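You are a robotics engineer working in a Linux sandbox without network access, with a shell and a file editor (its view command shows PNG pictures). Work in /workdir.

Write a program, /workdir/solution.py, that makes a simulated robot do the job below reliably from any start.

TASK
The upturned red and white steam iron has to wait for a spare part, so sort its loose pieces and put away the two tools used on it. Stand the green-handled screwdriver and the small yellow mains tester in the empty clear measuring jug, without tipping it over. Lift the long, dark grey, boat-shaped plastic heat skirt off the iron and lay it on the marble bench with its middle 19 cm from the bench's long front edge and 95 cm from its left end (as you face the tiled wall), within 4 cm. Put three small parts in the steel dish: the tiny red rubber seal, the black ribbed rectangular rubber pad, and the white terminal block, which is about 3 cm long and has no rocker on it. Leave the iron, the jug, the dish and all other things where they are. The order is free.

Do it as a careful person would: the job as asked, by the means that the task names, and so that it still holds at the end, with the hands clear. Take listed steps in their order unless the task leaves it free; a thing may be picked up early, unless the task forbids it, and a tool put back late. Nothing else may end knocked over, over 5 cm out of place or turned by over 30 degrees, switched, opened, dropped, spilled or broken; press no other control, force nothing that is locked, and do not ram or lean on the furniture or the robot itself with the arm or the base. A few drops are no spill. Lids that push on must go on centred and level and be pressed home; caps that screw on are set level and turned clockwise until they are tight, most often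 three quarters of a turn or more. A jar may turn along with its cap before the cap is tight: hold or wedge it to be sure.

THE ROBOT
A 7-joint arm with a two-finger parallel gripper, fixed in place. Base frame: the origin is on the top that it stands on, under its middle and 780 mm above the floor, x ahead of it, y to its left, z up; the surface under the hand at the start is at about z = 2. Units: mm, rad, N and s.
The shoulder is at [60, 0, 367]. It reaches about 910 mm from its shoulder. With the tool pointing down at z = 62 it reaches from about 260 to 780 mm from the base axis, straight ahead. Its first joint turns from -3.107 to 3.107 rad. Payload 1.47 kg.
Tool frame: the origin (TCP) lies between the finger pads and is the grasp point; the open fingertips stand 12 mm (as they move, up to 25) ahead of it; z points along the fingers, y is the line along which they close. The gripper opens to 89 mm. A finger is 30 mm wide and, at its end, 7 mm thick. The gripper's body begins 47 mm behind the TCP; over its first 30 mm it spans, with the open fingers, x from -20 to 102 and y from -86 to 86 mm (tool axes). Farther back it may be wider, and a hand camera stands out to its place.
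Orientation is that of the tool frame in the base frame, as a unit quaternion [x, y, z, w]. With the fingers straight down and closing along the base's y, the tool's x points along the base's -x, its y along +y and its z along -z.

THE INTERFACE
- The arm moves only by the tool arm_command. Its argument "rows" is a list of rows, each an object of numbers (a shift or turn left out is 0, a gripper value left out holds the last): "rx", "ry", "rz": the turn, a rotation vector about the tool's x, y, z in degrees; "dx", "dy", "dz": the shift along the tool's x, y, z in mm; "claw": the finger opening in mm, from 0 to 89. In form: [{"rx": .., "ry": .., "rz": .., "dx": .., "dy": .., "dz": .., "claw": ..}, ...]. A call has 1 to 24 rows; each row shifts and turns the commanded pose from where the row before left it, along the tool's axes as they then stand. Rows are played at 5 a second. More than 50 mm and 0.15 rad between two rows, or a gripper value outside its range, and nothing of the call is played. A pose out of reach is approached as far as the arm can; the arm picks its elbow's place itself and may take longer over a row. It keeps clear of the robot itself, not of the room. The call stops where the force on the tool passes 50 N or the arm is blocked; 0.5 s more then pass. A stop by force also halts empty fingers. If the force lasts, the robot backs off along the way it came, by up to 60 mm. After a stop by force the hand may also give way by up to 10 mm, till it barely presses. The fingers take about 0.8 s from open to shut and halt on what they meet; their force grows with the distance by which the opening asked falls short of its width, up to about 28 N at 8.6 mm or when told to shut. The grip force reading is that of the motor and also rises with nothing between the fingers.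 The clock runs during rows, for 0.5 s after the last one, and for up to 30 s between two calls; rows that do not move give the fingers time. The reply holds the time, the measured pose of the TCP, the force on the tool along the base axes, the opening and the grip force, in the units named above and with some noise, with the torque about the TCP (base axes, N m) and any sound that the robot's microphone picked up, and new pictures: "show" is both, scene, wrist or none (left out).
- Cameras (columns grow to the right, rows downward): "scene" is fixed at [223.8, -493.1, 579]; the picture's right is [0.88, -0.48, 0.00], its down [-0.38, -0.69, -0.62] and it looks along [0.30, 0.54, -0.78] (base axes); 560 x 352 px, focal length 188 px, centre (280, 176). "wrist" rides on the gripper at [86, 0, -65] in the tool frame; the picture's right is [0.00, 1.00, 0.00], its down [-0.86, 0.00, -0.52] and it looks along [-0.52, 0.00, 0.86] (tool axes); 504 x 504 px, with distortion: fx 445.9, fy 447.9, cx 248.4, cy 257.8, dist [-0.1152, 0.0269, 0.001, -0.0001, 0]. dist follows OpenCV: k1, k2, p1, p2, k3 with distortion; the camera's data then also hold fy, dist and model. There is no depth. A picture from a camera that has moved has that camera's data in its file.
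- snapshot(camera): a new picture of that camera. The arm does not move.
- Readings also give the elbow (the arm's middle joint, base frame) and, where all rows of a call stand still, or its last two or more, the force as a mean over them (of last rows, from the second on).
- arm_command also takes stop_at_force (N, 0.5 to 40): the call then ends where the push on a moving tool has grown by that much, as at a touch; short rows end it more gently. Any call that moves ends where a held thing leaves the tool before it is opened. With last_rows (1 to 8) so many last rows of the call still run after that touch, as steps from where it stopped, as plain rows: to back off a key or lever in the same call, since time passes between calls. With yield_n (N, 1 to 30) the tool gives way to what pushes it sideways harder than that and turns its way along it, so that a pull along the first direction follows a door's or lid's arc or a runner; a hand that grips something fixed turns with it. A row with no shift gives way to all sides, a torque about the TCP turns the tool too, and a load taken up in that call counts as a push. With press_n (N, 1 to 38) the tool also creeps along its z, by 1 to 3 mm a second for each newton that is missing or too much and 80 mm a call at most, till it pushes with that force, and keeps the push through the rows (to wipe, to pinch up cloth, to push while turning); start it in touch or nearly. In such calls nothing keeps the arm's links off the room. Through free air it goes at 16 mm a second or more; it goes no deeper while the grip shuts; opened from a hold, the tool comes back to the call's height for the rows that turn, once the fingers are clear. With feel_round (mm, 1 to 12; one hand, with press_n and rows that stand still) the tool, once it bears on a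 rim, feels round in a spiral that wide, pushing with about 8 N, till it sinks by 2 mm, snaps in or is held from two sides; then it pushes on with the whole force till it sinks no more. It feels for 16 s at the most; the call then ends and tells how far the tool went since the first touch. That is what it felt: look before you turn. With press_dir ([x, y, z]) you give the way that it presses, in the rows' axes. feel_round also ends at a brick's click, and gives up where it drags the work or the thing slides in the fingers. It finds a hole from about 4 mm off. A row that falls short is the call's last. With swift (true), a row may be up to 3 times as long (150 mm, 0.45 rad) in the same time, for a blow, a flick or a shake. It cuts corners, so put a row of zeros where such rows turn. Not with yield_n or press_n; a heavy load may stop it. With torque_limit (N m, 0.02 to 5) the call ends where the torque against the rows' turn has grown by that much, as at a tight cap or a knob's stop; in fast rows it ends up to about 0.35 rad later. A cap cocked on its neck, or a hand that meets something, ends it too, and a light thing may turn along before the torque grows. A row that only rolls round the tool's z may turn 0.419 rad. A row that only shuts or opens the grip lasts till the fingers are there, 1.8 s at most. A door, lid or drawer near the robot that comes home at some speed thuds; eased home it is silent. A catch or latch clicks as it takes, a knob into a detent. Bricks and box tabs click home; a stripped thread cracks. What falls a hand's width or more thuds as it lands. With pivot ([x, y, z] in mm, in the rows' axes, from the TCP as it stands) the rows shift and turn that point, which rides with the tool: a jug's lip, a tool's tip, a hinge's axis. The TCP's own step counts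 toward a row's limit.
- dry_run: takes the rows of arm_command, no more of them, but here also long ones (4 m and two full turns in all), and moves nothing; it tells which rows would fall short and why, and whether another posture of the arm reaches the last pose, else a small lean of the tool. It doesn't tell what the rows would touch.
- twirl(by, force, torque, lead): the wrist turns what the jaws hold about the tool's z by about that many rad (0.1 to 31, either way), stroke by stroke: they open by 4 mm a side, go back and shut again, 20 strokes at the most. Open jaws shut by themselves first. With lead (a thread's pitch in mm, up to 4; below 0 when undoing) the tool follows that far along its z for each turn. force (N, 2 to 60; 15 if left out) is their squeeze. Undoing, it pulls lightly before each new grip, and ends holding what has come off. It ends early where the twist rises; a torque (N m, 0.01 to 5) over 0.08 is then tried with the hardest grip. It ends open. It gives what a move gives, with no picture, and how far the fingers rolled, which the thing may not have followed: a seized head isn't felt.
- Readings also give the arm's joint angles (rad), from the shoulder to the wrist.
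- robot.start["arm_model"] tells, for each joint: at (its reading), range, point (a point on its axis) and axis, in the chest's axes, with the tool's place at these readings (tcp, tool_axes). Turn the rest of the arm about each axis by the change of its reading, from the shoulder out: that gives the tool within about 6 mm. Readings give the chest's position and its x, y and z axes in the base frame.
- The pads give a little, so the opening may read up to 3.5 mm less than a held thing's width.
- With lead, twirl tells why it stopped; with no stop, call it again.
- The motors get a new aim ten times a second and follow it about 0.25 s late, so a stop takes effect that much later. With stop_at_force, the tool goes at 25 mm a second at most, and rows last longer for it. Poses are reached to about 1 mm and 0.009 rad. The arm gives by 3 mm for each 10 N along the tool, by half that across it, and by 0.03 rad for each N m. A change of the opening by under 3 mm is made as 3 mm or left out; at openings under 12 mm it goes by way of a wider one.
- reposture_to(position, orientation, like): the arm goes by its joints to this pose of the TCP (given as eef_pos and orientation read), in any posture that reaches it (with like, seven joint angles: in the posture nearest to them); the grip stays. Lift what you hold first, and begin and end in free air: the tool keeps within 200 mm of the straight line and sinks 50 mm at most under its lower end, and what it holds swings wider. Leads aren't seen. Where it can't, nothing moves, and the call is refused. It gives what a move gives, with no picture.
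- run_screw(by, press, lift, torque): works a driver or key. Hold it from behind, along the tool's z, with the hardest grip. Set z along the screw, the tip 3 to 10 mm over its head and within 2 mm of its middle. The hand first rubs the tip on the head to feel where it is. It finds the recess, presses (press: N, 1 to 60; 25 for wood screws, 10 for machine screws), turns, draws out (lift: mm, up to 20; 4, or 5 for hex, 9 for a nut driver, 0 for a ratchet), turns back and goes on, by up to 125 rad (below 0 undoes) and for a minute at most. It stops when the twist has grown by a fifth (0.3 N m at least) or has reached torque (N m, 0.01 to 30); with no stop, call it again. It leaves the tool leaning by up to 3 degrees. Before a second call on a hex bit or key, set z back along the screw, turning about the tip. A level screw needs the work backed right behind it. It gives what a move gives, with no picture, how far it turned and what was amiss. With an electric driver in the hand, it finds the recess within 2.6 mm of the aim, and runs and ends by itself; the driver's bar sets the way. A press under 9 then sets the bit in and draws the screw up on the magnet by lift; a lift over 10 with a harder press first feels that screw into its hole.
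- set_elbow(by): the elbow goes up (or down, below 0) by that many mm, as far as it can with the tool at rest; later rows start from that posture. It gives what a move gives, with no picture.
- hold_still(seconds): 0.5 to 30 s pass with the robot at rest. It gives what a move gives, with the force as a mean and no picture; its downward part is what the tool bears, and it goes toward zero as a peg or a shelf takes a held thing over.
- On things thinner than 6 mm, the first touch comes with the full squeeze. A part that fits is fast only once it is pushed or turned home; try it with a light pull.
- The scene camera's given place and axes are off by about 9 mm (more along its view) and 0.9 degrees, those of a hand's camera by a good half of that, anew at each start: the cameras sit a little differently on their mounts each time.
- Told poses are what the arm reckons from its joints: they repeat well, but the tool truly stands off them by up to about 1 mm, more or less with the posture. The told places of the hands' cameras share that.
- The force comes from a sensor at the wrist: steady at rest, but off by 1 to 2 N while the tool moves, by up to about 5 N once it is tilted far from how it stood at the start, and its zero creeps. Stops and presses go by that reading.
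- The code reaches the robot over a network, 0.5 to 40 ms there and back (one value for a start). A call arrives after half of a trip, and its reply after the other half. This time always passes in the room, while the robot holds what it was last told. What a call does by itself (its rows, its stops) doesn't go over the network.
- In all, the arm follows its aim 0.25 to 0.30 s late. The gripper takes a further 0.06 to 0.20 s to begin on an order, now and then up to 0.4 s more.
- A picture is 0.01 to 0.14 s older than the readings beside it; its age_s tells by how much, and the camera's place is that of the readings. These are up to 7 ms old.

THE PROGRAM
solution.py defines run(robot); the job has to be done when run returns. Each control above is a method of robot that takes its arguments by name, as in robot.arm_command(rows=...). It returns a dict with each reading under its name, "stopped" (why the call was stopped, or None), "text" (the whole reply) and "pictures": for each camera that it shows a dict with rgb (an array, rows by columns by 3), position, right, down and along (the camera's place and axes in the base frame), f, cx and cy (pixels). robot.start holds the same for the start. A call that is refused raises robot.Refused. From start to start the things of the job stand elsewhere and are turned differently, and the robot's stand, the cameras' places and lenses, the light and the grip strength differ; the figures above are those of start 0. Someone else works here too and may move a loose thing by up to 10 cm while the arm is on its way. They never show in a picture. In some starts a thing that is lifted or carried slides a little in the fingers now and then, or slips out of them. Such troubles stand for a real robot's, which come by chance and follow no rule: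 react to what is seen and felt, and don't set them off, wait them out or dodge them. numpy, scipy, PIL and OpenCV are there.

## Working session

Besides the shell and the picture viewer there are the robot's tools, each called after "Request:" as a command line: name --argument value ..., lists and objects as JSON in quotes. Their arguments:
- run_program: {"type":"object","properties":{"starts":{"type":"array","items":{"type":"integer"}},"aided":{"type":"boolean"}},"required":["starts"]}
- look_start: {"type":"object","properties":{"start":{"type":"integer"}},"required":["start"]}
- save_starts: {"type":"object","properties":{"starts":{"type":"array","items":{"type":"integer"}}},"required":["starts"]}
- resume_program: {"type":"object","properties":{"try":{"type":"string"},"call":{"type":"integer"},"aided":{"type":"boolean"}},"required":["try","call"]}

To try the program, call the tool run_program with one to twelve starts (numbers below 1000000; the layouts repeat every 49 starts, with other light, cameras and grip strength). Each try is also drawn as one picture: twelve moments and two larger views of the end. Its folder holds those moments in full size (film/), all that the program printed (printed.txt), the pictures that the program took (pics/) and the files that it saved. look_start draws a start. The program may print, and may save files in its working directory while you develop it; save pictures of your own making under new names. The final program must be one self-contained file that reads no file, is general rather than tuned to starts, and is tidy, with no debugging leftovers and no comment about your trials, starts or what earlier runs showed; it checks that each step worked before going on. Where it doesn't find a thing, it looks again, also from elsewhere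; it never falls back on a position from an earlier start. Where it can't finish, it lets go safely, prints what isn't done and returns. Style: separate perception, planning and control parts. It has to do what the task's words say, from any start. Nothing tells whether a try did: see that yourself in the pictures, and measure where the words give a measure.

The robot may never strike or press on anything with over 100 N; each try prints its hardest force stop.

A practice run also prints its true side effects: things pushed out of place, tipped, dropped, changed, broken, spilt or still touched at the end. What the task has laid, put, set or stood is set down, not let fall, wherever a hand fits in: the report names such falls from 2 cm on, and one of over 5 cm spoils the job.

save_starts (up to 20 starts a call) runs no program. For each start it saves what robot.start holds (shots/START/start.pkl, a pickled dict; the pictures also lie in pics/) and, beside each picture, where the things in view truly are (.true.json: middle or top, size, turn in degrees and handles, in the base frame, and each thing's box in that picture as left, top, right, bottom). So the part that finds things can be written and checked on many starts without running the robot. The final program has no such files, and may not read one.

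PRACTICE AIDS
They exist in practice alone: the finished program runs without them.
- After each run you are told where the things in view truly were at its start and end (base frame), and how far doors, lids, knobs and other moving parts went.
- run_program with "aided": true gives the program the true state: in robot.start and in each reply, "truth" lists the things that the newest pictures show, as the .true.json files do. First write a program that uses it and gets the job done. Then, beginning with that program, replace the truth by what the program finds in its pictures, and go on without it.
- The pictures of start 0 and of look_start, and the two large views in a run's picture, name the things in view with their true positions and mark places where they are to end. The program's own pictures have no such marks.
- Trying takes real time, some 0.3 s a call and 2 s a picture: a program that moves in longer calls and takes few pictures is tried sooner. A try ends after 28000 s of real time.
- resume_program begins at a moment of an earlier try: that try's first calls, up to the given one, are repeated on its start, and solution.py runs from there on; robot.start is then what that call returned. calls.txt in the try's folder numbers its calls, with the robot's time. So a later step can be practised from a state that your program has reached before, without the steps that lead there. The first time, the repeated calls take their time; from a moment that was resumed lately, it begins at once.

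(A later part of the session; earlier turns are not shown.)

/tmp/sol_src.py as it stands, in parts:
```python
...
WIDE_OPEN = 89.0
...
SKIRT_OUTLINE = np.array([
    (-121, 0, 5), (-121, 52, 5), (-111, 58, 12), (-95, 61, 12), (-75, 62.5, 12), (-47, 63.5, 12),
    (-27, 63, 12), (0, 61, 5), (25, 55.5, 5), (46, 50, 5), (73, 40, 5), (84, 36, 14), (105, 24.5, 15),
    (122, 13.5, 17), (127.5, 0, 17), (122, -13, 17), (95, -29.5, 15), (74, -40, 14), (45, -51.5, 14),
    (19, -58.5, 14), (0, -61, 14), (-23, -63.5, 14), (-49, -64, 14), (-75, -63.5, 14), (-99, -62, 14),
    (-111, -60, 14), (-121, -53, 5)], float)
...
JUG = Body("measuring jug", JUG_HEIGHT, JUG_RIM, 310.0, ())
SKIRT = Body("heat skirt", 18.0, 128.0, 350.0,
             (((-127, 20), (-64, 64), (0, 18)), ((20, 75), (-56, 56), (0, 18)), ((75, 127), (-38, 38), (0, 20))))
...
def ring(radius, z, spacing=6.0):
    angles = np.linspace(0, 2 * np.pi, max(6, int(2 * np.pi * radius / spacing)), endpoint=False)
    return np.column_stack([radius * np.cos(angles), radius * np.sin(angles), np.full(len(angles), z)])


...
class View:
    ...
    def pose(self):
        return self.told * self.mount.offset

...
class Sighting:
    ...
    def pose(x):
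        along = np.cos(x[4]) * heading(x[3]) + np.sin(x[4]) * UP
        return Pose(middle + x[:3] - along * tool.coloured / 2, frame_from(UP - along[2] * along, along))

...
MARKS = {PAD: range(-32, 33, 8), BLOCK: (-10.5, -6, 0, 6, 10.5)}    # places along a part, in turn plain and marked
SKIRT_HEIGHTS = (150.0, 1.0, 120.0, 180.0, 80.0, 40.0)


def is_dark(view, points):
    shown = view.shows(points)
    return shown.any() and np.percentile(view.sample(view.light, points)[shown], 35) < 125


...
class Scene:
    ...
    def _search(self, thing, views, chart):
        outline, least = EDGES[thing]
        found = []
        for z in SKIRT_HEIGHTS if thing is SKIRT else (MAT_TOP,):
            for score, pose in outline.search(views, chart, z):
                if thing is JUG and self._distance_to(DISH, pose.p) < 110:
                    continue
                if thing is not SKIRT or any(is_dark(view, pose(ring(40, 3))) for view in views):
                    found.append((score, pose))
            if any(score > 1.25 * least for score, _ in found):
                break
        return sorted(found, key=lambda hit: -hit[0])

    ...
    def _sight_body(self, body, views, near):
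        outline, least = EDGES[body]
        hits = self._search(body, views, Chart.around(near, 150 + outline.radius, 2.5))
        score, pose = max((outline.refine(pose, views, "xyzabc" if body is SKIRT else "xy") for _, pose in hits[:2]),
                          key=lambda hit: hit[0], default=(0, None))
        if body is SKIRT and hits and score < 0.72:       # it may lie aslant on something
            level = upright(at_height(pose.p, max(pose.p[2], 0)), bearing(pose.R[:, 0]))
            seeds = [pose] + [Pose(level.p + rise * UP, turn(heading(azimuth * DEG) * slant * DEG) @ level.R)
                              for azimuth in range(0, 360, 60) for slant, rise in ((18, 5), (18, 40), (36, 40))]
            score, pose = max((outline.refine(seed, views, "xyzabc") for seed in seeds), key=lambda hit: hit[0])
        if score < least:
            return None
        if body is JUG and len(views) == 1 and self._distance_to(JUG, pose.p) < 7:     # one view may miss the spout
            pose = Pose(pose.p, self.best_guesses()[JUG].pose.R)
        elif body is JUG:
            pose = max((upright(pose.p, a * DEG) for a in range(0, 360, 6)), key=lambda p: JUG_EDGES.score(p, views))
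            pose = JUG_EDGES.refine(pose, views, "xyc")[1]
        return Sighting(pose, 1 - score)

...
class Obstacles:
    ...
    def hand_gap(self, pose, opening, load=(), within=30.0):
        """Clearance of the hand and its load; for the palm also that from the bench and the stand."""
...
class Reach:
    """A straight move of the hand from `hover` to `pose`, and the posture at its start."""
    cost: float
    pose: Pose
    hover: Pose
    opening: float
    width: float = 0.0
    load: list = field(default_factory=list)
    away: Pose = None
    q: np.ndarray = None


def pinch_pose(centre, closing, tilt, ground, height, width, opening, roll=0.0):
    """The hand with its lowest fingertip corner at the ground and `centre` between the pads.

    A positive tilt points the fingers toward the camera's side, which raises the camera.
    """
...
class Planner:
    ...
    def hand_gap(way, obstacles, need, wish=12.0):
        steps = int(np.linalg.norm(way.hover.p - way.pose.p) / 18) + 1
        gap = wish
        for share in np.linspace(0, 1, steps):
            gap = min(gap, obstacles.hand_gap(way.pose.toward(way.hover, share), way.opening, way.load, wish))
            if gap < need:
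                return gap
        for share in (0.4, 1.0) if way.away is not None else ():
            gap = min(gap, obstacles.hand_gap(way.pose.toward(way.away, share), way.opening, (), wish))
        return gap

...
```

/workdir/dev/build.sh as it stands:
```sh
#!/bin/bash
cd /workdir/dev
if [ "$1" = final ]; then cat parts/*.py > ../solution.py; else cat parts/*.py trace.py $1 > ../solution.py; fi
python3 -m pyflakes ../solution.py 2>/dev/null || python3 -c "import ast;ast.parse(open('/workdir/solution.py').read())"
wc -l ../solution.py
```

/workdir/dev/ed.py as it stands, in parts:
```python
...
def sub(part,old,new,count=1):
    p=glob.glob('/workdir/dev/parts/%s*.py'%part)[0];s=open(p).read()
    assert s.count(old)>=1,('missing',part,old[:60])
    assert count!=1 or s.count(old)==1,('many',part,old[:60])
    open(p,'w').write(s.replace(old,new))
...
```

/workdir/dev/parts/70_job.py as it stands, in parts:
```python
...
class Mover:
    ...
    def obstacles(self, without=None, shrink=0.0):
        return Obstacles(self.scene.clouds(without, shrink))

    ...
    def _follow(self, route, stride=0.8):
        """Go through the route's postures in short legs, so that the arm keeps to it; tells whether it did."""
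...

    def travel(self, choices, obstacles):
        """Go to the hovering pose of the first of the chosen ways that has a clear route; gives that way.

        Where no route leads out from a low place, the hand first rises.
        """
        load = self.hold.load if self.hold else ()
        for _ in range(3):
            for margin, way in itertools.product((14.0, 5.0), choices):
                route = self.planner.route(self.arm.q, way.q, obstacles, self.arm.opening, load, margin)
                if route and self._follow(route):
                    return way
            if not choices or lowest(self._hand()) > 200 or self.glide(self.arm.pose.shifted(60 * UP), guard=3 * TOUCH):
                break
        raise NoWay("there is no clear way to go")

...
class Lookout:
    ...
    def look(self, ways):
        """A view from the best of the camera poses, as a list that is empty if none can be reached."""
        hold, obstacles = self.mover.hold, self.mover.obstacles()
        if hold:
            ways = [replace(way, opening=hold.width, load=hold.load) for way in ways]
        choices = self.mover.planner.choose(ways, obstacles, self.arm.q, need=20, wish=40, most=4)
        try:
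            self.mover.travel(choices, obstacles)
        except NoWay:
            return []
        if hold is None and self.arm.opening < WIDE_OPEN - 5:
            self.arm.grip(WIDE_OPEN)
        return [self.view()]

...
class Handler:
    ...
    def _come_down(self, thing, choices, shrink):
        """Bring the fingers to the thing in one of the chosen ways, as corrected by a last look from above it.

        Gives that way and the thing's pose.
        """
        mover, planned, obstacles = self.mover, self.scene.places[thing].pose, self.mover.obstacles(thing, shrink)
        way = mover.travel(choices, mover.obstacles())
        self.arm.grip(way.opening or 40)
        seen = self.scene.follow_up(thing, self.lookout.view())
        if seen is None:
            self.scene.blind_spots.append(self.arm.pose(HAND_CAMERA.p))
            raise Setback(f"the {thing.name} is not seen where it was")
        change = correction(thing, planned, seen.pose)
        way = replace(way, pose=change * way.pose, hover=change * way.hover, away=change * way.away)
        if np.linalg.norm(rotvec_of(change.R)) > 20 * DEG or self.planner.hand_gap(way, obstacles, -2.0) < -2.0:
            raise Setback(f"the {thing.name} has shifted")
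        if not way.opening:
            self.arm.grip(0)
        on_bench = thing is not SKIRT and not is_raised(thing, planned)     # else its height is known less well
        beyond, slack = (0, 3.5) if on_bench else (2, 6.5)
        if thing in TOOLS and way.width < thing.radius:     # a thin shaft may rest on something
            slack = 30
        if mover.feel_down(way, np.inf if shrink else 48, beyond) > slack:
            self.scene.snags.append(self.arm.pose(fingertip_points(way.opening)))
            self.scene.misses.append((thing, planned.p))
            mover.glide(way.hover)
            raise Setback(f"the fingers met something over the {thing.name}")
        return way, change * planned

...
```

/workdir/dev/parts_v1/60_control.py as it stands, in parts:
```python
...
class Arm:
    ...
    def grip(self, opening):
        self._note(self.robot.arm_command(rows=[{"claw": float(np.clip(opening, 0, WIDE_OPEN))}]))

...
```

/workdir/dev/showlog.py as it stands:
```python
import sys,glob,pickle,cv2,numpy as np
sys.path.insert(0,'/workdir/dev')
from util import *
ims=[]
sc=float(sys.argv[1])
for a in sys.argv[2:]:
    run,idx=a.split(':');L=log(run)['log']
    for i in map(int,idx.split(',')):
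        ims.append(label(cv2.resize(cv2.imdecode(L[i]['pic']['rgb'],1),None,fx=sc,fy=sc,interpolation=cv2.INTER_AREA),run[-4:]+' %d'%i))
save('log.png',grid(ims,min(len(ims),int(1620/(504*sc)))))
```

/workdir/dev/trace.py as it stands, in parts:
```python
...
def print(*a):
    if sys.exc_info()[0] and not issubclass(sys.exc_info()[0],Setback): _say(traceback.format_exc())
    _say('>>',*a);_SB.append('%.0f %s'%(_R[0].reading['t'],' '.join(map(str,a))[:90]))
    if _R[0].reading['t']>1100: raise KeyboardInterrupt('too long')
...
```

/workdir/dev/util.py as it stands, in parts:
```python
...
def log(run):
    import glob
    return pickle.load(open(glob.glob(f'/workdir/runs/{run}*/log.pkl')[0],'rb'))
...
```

```bash
cd /workdir/dev; export OMP_NUM_THREADS=1; cat ed.py; python3 - <<'E'
from ed import *
sub('50','''    away: Pose = None
    q: np.ndarray = None
''','''    away: Pose = None
    q: np.ndarray = None

    @property
    def hover_opening(self):
        """Fingers that are to come down shut stay apart while hovering, so that the camera sees between them."""
        return self.opening or 40.0
''')
sub('50','''        gap = wish
        for share in np.linspace(0, 1, steps):''','''        gap = wish if way.opening else obstacles.hand_gap(way.hover, way.hover_opening, (), wish)
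        for share in np.linspace(0, 1, steps):''')
sub('70','''        Where no route leads out from a low place, the hand first rises.
        """
        load = self.hold.load if self.hold else ()
        for _ in range(3):
            for margin, way in itertools.product((14.0, 5.0), choices):
                route = self.planner.route(self.arm.q, way.q, obstacles, self.arm.opening, load, margin)
                if route and self._follow(route):
                    return way
''','''        Empty fingers narrow before they go, and widen only when they are there.
        Where no route leads out from a low place, the hand first rises.
        """
        load = self.hold.load if self.hold else ()
        for _ in range(3):
            for margin, way in itertools.product((14.0, 5.0), choices):
                opening = self.arm.opening if self.hold else min(self.arm.opening, way.hover_opening)
                route = self.planner.route(self.arm.q, way.q, obstacles, opening, load, margin)
                if route:
                    self._set_empty_fingers(opening)
                    if self._follow(route):
                        self._set_empty_fingers(way.hover_opening)
                        return way
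''')
sub('70','''    def travel(self, choices, obstacles):''','''    def _set_empty_fingers(self, opening):
        if self.hold is None and abs(self.arm.opening - opening) > 3:
            self.arm.grip(opening)

    def travel(self, choices, obstacles):''')
sub('70','''        if hold is None and self.arm.opening < WIDE_OPEN - 5:
            self.arm.grip(WIDE_OPEN)
''','')
sub('70','''        self.arm.grip(way.opening or 40)
''','')
sub('35','''SKIRT_HEIGHTS = (150.0, 1.0, 120.0, 180.0, 80.0, 40.0)
''','''SKIRT_HEIGHTS = (150.0, 1.0, 120.0, 180.0, 80.0, 40.0)
SKIRT_WALLS = SKIRT_OUTLINE * [0.96, 0.93, 1]       # these stay dark where its floor shines
SKIRT_SURE = 0.52       # free to rise and tilt, its outline has to fit better than others
''')
sub('35','''is_dark(view, pose(ring(40, 3)))''','''is_dark(view, pose(SKIRT_WALLS))''')
sub('35','''        if score < least:
            return None
        if body is JUG and len''','''        if score < (SKIRT_SURE if body is SKIRT else least):
            return None
        if body is JUG and len''')
E
./build.sh; cat > t_nudge.py <<'E'
from util import *
import glob,sys
JOB=('red steam seal','terminal block','black ribbed rubber pad','iron heat skirt','yellow mains tester','green screwdriver')
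for d in sorted(glob.glob('/workdir/runs/0*/log.pkl')):
    name=d.split('/')[3]
    if name[:3] not in sys.argv[1:]: continue
    L=pickle.load(open(d,'rb'))['log'];last={}
    for i,e in enumerate(L):
        for n,t in e['truth'].items():
            if 'centre' not in t or n in JOB or "skirt's" in n: continue
            c=np.array(t['centre'])
            if n in last and np.abs(c-last[n][0]).max()>2.5:
                print(name,n,'#%d'%i,'t %.0f..%.0f'%(last[n][1],e['t']),'by',c-last[n][0],'turn',t.get('yaw',0)-last[n][2])
            last[n]=(c,e['t'],t.get('yaw',0))
E
python3 t_nudge.py 039 042 047 053 054
```

```text
import glob
def sub(part,old,new,count=1):
    p=glob.glob('/workdir/dev/parts/%s*.py'%part)[0];s=open(p).read()
    assert s.count(old)>=1,('missing',part,old[:60])
    assert count!=1 or s.count(old)==1,('many',part,old[:60])
    open(p,'w').write(s.replace(old,new))
def between(part,start,end,new):
    p=glob.glob('/workdir/dev/parts/%s*.py'%part)[0];s=open(p).read()
    i=s.index(start);j=s.index(end,i) if end else len(s)
    open(p,'w').write(s[:i]+new+s[j:])
2544 ../solution.py
039_start330 small screw #20 t 35..191 by [373.  32.   0.] turn 100.0
039_start330 small screw #21 t 191..204 by [-373.  -32.    0.] turn -100.0
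039_start401 small screw #21 t 46..212 by [ 286. -241.    0.] turn -260.0
039_start401 small screw #26 t 212..265 by [-286.  241.    0.] turn 260.0
039_start404 small screw #10 t 30..34 by [373.  32.   0.] turn 100.0
039_start404 small screw #19 t 34..160 by [-373.  -32.    0.] turn -100.0
039_start507 small screw #26 t 180..216 by [-286.  241.    0.] turn 260.0
042_start1011 small screw #31 t 202..210 by [-286.  241.    0.] turn 260.0
042_start1011 small screw #38 t 229..300 by [ 286. -241.    0.] turn -260.0
042_start1011 small screw #42 t 300..319 by [-286.  241.    0.] turn 260.0
042_start1011 small screw #48 t 319..368 by [ 286. -241.    0.] turn -260.0
042_start1012 small screw #36 t 190..285 by [ 286. -241.    0.] turn -260.0
042_start1012 small screw #37 t 285..293 by [-286.  241.    0.] turn 260.0
042_start1012 iron heel cover #39 t 311..329 by [15.  2.  0.] turn 5.0
042_start1012 small screw #51 t 364..412 by [ 286. -241.    0.] turn -260.0
042_start1012 small screw #52 t 412..416 by [-286.  241.    0.] turn 260.0
042_start1012 iron heel cover #56 t 452..460 by [-3.  1. -1.] turn 0.0
042_start1012 small screw #69 t 528..545 by [ 286. -241.    0.] turn -260.0
042_start1012 small screw #70 t 545..549 by [-286.  241.    0.] turn 260.0
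042_start1012 small screw #72 t 549..555 by [ 286. -241.    0.] turn -260.0
042_start1012 small screw #76 t 555..567 by [-286.  241.    0.] turn 260.0
042_start1012 small screw #81 t 595..602 by [ 286. -241.    0.] turn -260.0
042_start1012 small screw #85 t 602..613 by [-286.  241.    0.] turn 260.0
042_start1012 small screw #90 t 646..653 by [ 286. -241.    0.] turn -260.0
042_start1012 small screw #94 t 653..665 by [-286.  241.    0.] turn 260.0
042_start1012 small screw #101 t 703..719 by [ 286. -241.    0.] turn -260.0
042_start1013 small screw #10 t 31..36 by [373.  32.   0.] turn 100.0
042_start1013 small screw #30 t 36..209 by [-373.  -32.    0.] turn -100.0
042_start1013 small screw #34 t 243..266 by [373.  32.   0.] turn 100.0
042_start1013 small screw #40 t 286..310 by [-373.  -32.    0.] turn -100.0
042_start1013 small screw #46 t 310..354 by [373.  32.   0.] turn 100.0
042_start1014 small screw #20 t 32..108 by [-373.  -32.    0.] turn -100.0
042_start1014 small screw #45 t 268..310 by [373.  32.   0.] turn 100.0
042_start1015 small screw #30 t 74..208 by [-373.  -32.    0.] turn -100.0
042_start1016 small screw #15 t 76..79 by [373.  32.   0.] turn 100.0
042_start1016 small screw #18 t 79..114 by [-373.  -32.    0.] turn -100.0
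042_start1016 small screw #28 t 147..208 by [373.  32.   0.] turn 100.0
042_start1016 small screw #29 t 208..216 by [-373.  -32.    0.] turn -100.0
042_start1016 small screw #34 t 233..272 by [373.  32.   0.] turn 100.0
042_start1016 small screw #42 t 272..336 by [-373.  -32.    0.] turn -100.0
042_start1017 small screw #10 t 31..37 by [373.  32.   0.] turn 100.0
042_start1017 small screw #18 t 94..100 by [-373.  -32.    0.] turn -100.0
042_start1017 small screw #47 t 276..320 by [373.  32.   0.] turn 100.0
042_start1018 small screw #30 t 97..234 by [ 286. -241.    0.] turn -260.0
042_start1018 small screw #31 t 234..243 by [-286.  241.    0.] turn 260.0
042_start1018 small screw #34 t 262..280 by [ 286. -241.    0.] turn -260.0
042_start1018 small screw #40 t 280..319 by [-286.  241.    0.] turn 260.0
042_start1018 small screw #46 t 319..370 by [ 286. -241.    0.] turn -260.0
042_start1020 small screw #28 t 118..184 by [ 286. -241.    0.] turn -260.0
042_start1020 small screw #31 t 206..214 by [-286.  241.    0.] turn 260.0
042_start1020 small screw #36 t 232..270 by [ 286. -241.    0.] turn -260.0
042_start1020 small screw #106 t 270..472 by [-286.  241.    0.] turn 260.0
042_start1020 small screw #112 t 472..520 by [ 286. -241.    0.] turn -260.0
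042_start1020 small screw #196 t 526..745 by [-286.  241.    0.] turn 260.0
042_start1021 small screw #32 t 216..236 by [373.  32.   0.] turn 100.0
042_start1021 small screw #38 t 236..280 by [-373.  -32.    0.] turn -100.0
042_start1022 small screw #21 t 76..132 by [-373.  -32.    0.] turn -100.0
042_start1022 small screw #32 t 220..239 by [373.  32.   0.] turn 100.0
047_start1023 small screw #10 t 33..39 by [373.  32.   0.] turn 100.0
047_start1023 small screw #14 t 39..74 by [-373.  -32.    0.] turn -100.0
047_start1023 small screw #36 t 224..245 by [373.  32.   0.] turn 100.0
047_start1024 small screw #10 t 35..42 by [373.  32.   0.] turn 100.0
047_start1024 small screw #20 t 42..124 by [-373.  -32.    0.] turn -100.0
047_start1024 small screw #48 t 325..332 by [373.  32.   0.] turn 100.0
047_start1025 small screw #34 t 232..241 by [-286.  241.    0.] turn 260.0
047_start1025 small screw #40 t 267..298 by [ 286. -241.    0.] turn -260.0
047_start1025 small screw #44 t 298..318 by [-286.  241.    0.] turn 260.0
047_start1025 small screw #50 t 318..369 by [ 286. -241.    0.] turn -260.0
047_start1026 small screw #48 t 257..351 by [373.  32.   0.] turn 100.0
047_start1027 small screw #32 t 38..204 by [-373.  -32.    0.] turn -100.0
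047_start1028 small screw #19 t 44..122 by [-373.  -32.    0.] turn -100.0
047_start1028 ceramic bead #46 t 301..328 by [-20.   0.   0.] turn 35.0
047_start1028 small screw #51 t 295..366 by [373.  32.   0.] turn 100.0
047_start1029 small screw #10 t 28..34 by [373.  32.   0.] turn 100.0
047_start1029 small screw #18 t 34..98 by [-373.  -32.    0.] turn -100.0
047_start1029 small screw #19 t 98..100 by [373.  32.   0.] turn 100.0
047_start1029 small screw #22 t 100..129 by [-373.  -32.    0.] turn -100.0
047_start1029 small screw #48 t 197..310 by [373.  32.   0.] turn 100.0
047_start1030 small screw #34 t 217..226 by [-286.  241.    0.] turn 260.0
047_start1030 small screw #40 t 253..287 by [ 286. -241.    0.] turn -260.0
047_start1031 small screw #10 t 36..43 by [373.  32.   0.] turn 100.0
047_start1031 small screw #14 t 43..75 by [-373.  -32.    0.] turn -100.0
047_start1031 small screw #20 t 75..120 by [373.  32.   0.] turn 100.0
047_start1031 small screw #32 t 120..205 by [-373.  -32.    0.] turn -100.0
047_start1031 small screw #48 t 317..324 by [373.  32.   0.] turn 100.0
047_start1033 small screw #48 t 280..326 by [373.  32.   0.] turn 100.0
047_start1034 small screw #47 t 78..312 by [-373.  -32.    0.] turn -100.0
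053_start1036 small screw #10 t 28..33 by [373.  32.   0.] turn 100.0
053_start1036 small screw #12 t 33..39 by [-373.  -32.    0.] turn -100.0
053_start1037 small screw #14 t 53..62 by [-286.  241.    0.] turn 260.0
053_start1037 steel parts dish #23 t 146..173 by [-5.  5.  0.] turn -4.0
053_start1037 iron soleplate #23 t 146..173 by [ 7. -3.  0.] turn 3.0
053_start1037 small screw #28 t 137..210 by [ 286. -241.    0.] turn -260.0
053_start1037 steel terminal screw #28 t 8..210 by [7. 0. 0.] turn 0
054_start1038 small screw #34 t 41..241 by [ 286. -241.    0.] turn -260.0
054_start1038 small screw #36 t 241..249 by [-286.  241.    0.] turn 260.0
054_start1038 small screw #43 t 285..326 by [ 286. -241.    0.] turn -260.0
054_start1038 small screw #49 t 350..370 by [-286.  241.    0.] turn 260.0
054_start1038 small screw #55 t 370..418 by [ 286. -241.    0.] turn -260.0
054_start1039 small screw #36 t 221..241 by [373.  32.   0.] turn 100.0
054_start1040 small screw #10 t 35..44 by [373.  32.   0.] turn 100.0
054_start1040 measuring jug #14 t 63..67 by [ 5. 18.  0.] turn -6.0
054_start1040 small screw #18 t 44..112 by [-373.  -32.    0.] turn -100.0
054_start1040 small screw #23 t 145..147 by [373.  32.   0.] turn 100.0
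054_start1040 small screw #26 t 147..176 by [-373.  -32.    0.] turn -100.0
054_start1040 small screw #52 t 347..354 by [373.  32.   0.] turn 100.0
054_start1041 small screw #30 t 173..180 by [373.  32.   0.] turn 100.0
054_start1041 small screw #43 t 180..276 by [-373.  -32.    0.] turn -100.0
054_start1043 small screw #10 t 30..35 by [373.  32.   0.] turn 100.0
054_start1043 small screw #33 t 118..200 by [-373.  -32.    0.] turn -100.0
054_start1043 small screw #50 t 268..312 by [373.  32.   0.] turn 100.0
054_start1044 steel parts dish #13 t 44..59 by [-74.  15.   0.] turn 2.0
054_start1044 small screw #23 t 94..128 by [373.  32.   0.] turn 100.0
054_start1044 small screw #28 t 149..176 by [-373.  -32.    0.] turn -100.0
054_start1045 small screw #32 t 104..223 by [373.  32.   0.] turn 100.0
054_start1045 small screw #34 t 223..231 by [-373.  -32.    0.] turn -100.0
054_start1045 small screw #38 t 248..268 by [373.  32.   0.] turn 100.0
054_start1045 small screw #48 t 268..354 by [-373.  -32.    0.] turn -100.0
054_start1046 small screw #23 t 108..145 by [-286.  241.    0.] turn 260.0
054_start1046 small screw #32 t 145..210 by [ 286. -241.    0.] turn -260.0
054_start1046 small screw #36 t 232..241 by [-286.  241.    0.] turn 260.0
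054_start1046 small screw #52 t 313..362 by [ 286. -241.    0.] turn -260.0
054_start1047 small screw #10 t 32..36 by [373.  32.   0.] turn 100.0
054_start1047 small screw #33 t 36..205 by [-373.  -32.    0.] turn -100.0
054_start1047 small screw #93 t 460..505 by [373.  32.   0.] turn 100.0
054_start1048 small screw #21 t 98..126 by [ 286. -241.    0.] turn -260.0
054_start1048 long red screwdriver #27 t 174..188 by [10.  1.  0.] turn 83.0
054_start1048 small screw #40 t 274..283 by [-286.  241.    0.] turn 260.0
054_start1048 small screw #49 t 311..368 by [ 286. -241.    0.] turn -260.0
054_start1048 small screw #53 t 368..386 by [-286.  241.    0.] turn 260.0
054_start1048 small screw #59 t 386..439 by [ 286. -241.    0.] turn -260.0
054_start1049 small screw #10 t 28..33 by [373.  32.   0.] turn 100.0
054_start1049 small screw #18 t 33..97 by [-373.  -32.    0.] turn -100.0
054_start1049 small screw #48 t 264..307 by [373.  32.   0.] turn 100.0
```

```bash
cd /workdir; awk '$1>=120 && $1<=225' runs/054_start1048/trace.txt | cut -c1-170; cd dev; python3 showlog.py 0.8 054_start1048:21,22,24,26,27,28; python3 - <<'E'
from util import *
L=log('054_start1048')['log']
for i in (21,26,27): print(i,L[i]['truth'].get('long red screwdriver'))
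E
```

```text
  124 sight steel dish #20 x1: (382 -56 2) 0° m-0.22 ERR (-0 0) 
  124   in dish #20 white: (-29 26 14) m0.29 
  126 sight red #21 x1: (624 -151 2) 60° m0.44 ERR (1 1) 
  126   grasps 3 (0, 4.0, 0.3) 
  133   follow #22: (623 -151 2) 96° m0.54 ERR (0 1) 
  140   down p(616 -158 27) z(0 0 -100) x(-71 -71 0) c3.0 q(-17 38 1 102 -1 40 120) short 4.3 
  141 >> the fingers met something over the red rubber seal
  144 sight red #23 x1: (623 -151 2) 180° m0.47 ERR (0 1) 
  144   grasps 0 (0, 4.0, 0.3) 
  155   follow #24: None 
  155 >> the red rubber seal is not seen where it was
  159 sight red #25 x1: (624 -150 2) 180° m0.46 ERR (1 2) 
  159   grasps 0 (0, 4.0, 0.3) 
  174   follow #26: (623 -151 2) -84° m0.50 ERR (-0 1) 
  181   down p(617 -156 34) z(0 0 -100) x(-77 -64 0) c9.1 q(-16 40 1 102 -1 39 125) short 0.6 
  185   slid True 
  188 sight red #27 x1: (612 -161 2) 128° m0.49 (13.4, 7.0, 13.4) ERR (1 0) 
  188   grasps 3 (0, 4.0, 0.3) 
  196   follow #28: (611 -161 2) 128° m0.29 (13.4, 7.0, 13.4) ERR (0 0) 
  201   down p(613 -162 29) z(-8 11 -99) x(60 -79 -14) c5.2 q(-18 43 -1 91 6 53 30) short 0.7 
  203   holds w 6.8 [4s]
  206   follow #29: (384 -55 2) 0° m-0.22 ERR (2 1) 
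  211   down p(367 -70 44) z(-14 0 -99) x(99 0 -14) c0.5 q(-13 9 1 154 -4 26 -8) short -1.5 
  222 sight steel dish #30 x1: (382 -56 2) 0° m-0.19 ERR (0 0) 
  222   in dish #30 red: (-15 -13 14) m0.57 
21 {'name': 'long red screwdriver', 'centre': [723.0, -39.0, 36.0], 'size': [21.0, 21.0, 288.0], 'yaw': -42.0, 'tilt': 90, 'foot_top_z': [26.0, 47.0]}
26 {'name': 'long red screwdriver', 'centre': [723.0, -39.0, 36.0], 'size': [21.0, 21.0, 288.0], 'yaw': -42.0, 'tilt': 90, 'foot_top_z': [26.0, 47.0]}
27 {'name': 'long red screwdriver', 'centre': [733.0, -38.0, 36.0], 'size': [21.0, 21.0, 288.0], 'yaw': 41.0, 'tilt': 90, 'foot_top_z': [26.0, 47.0]}
```

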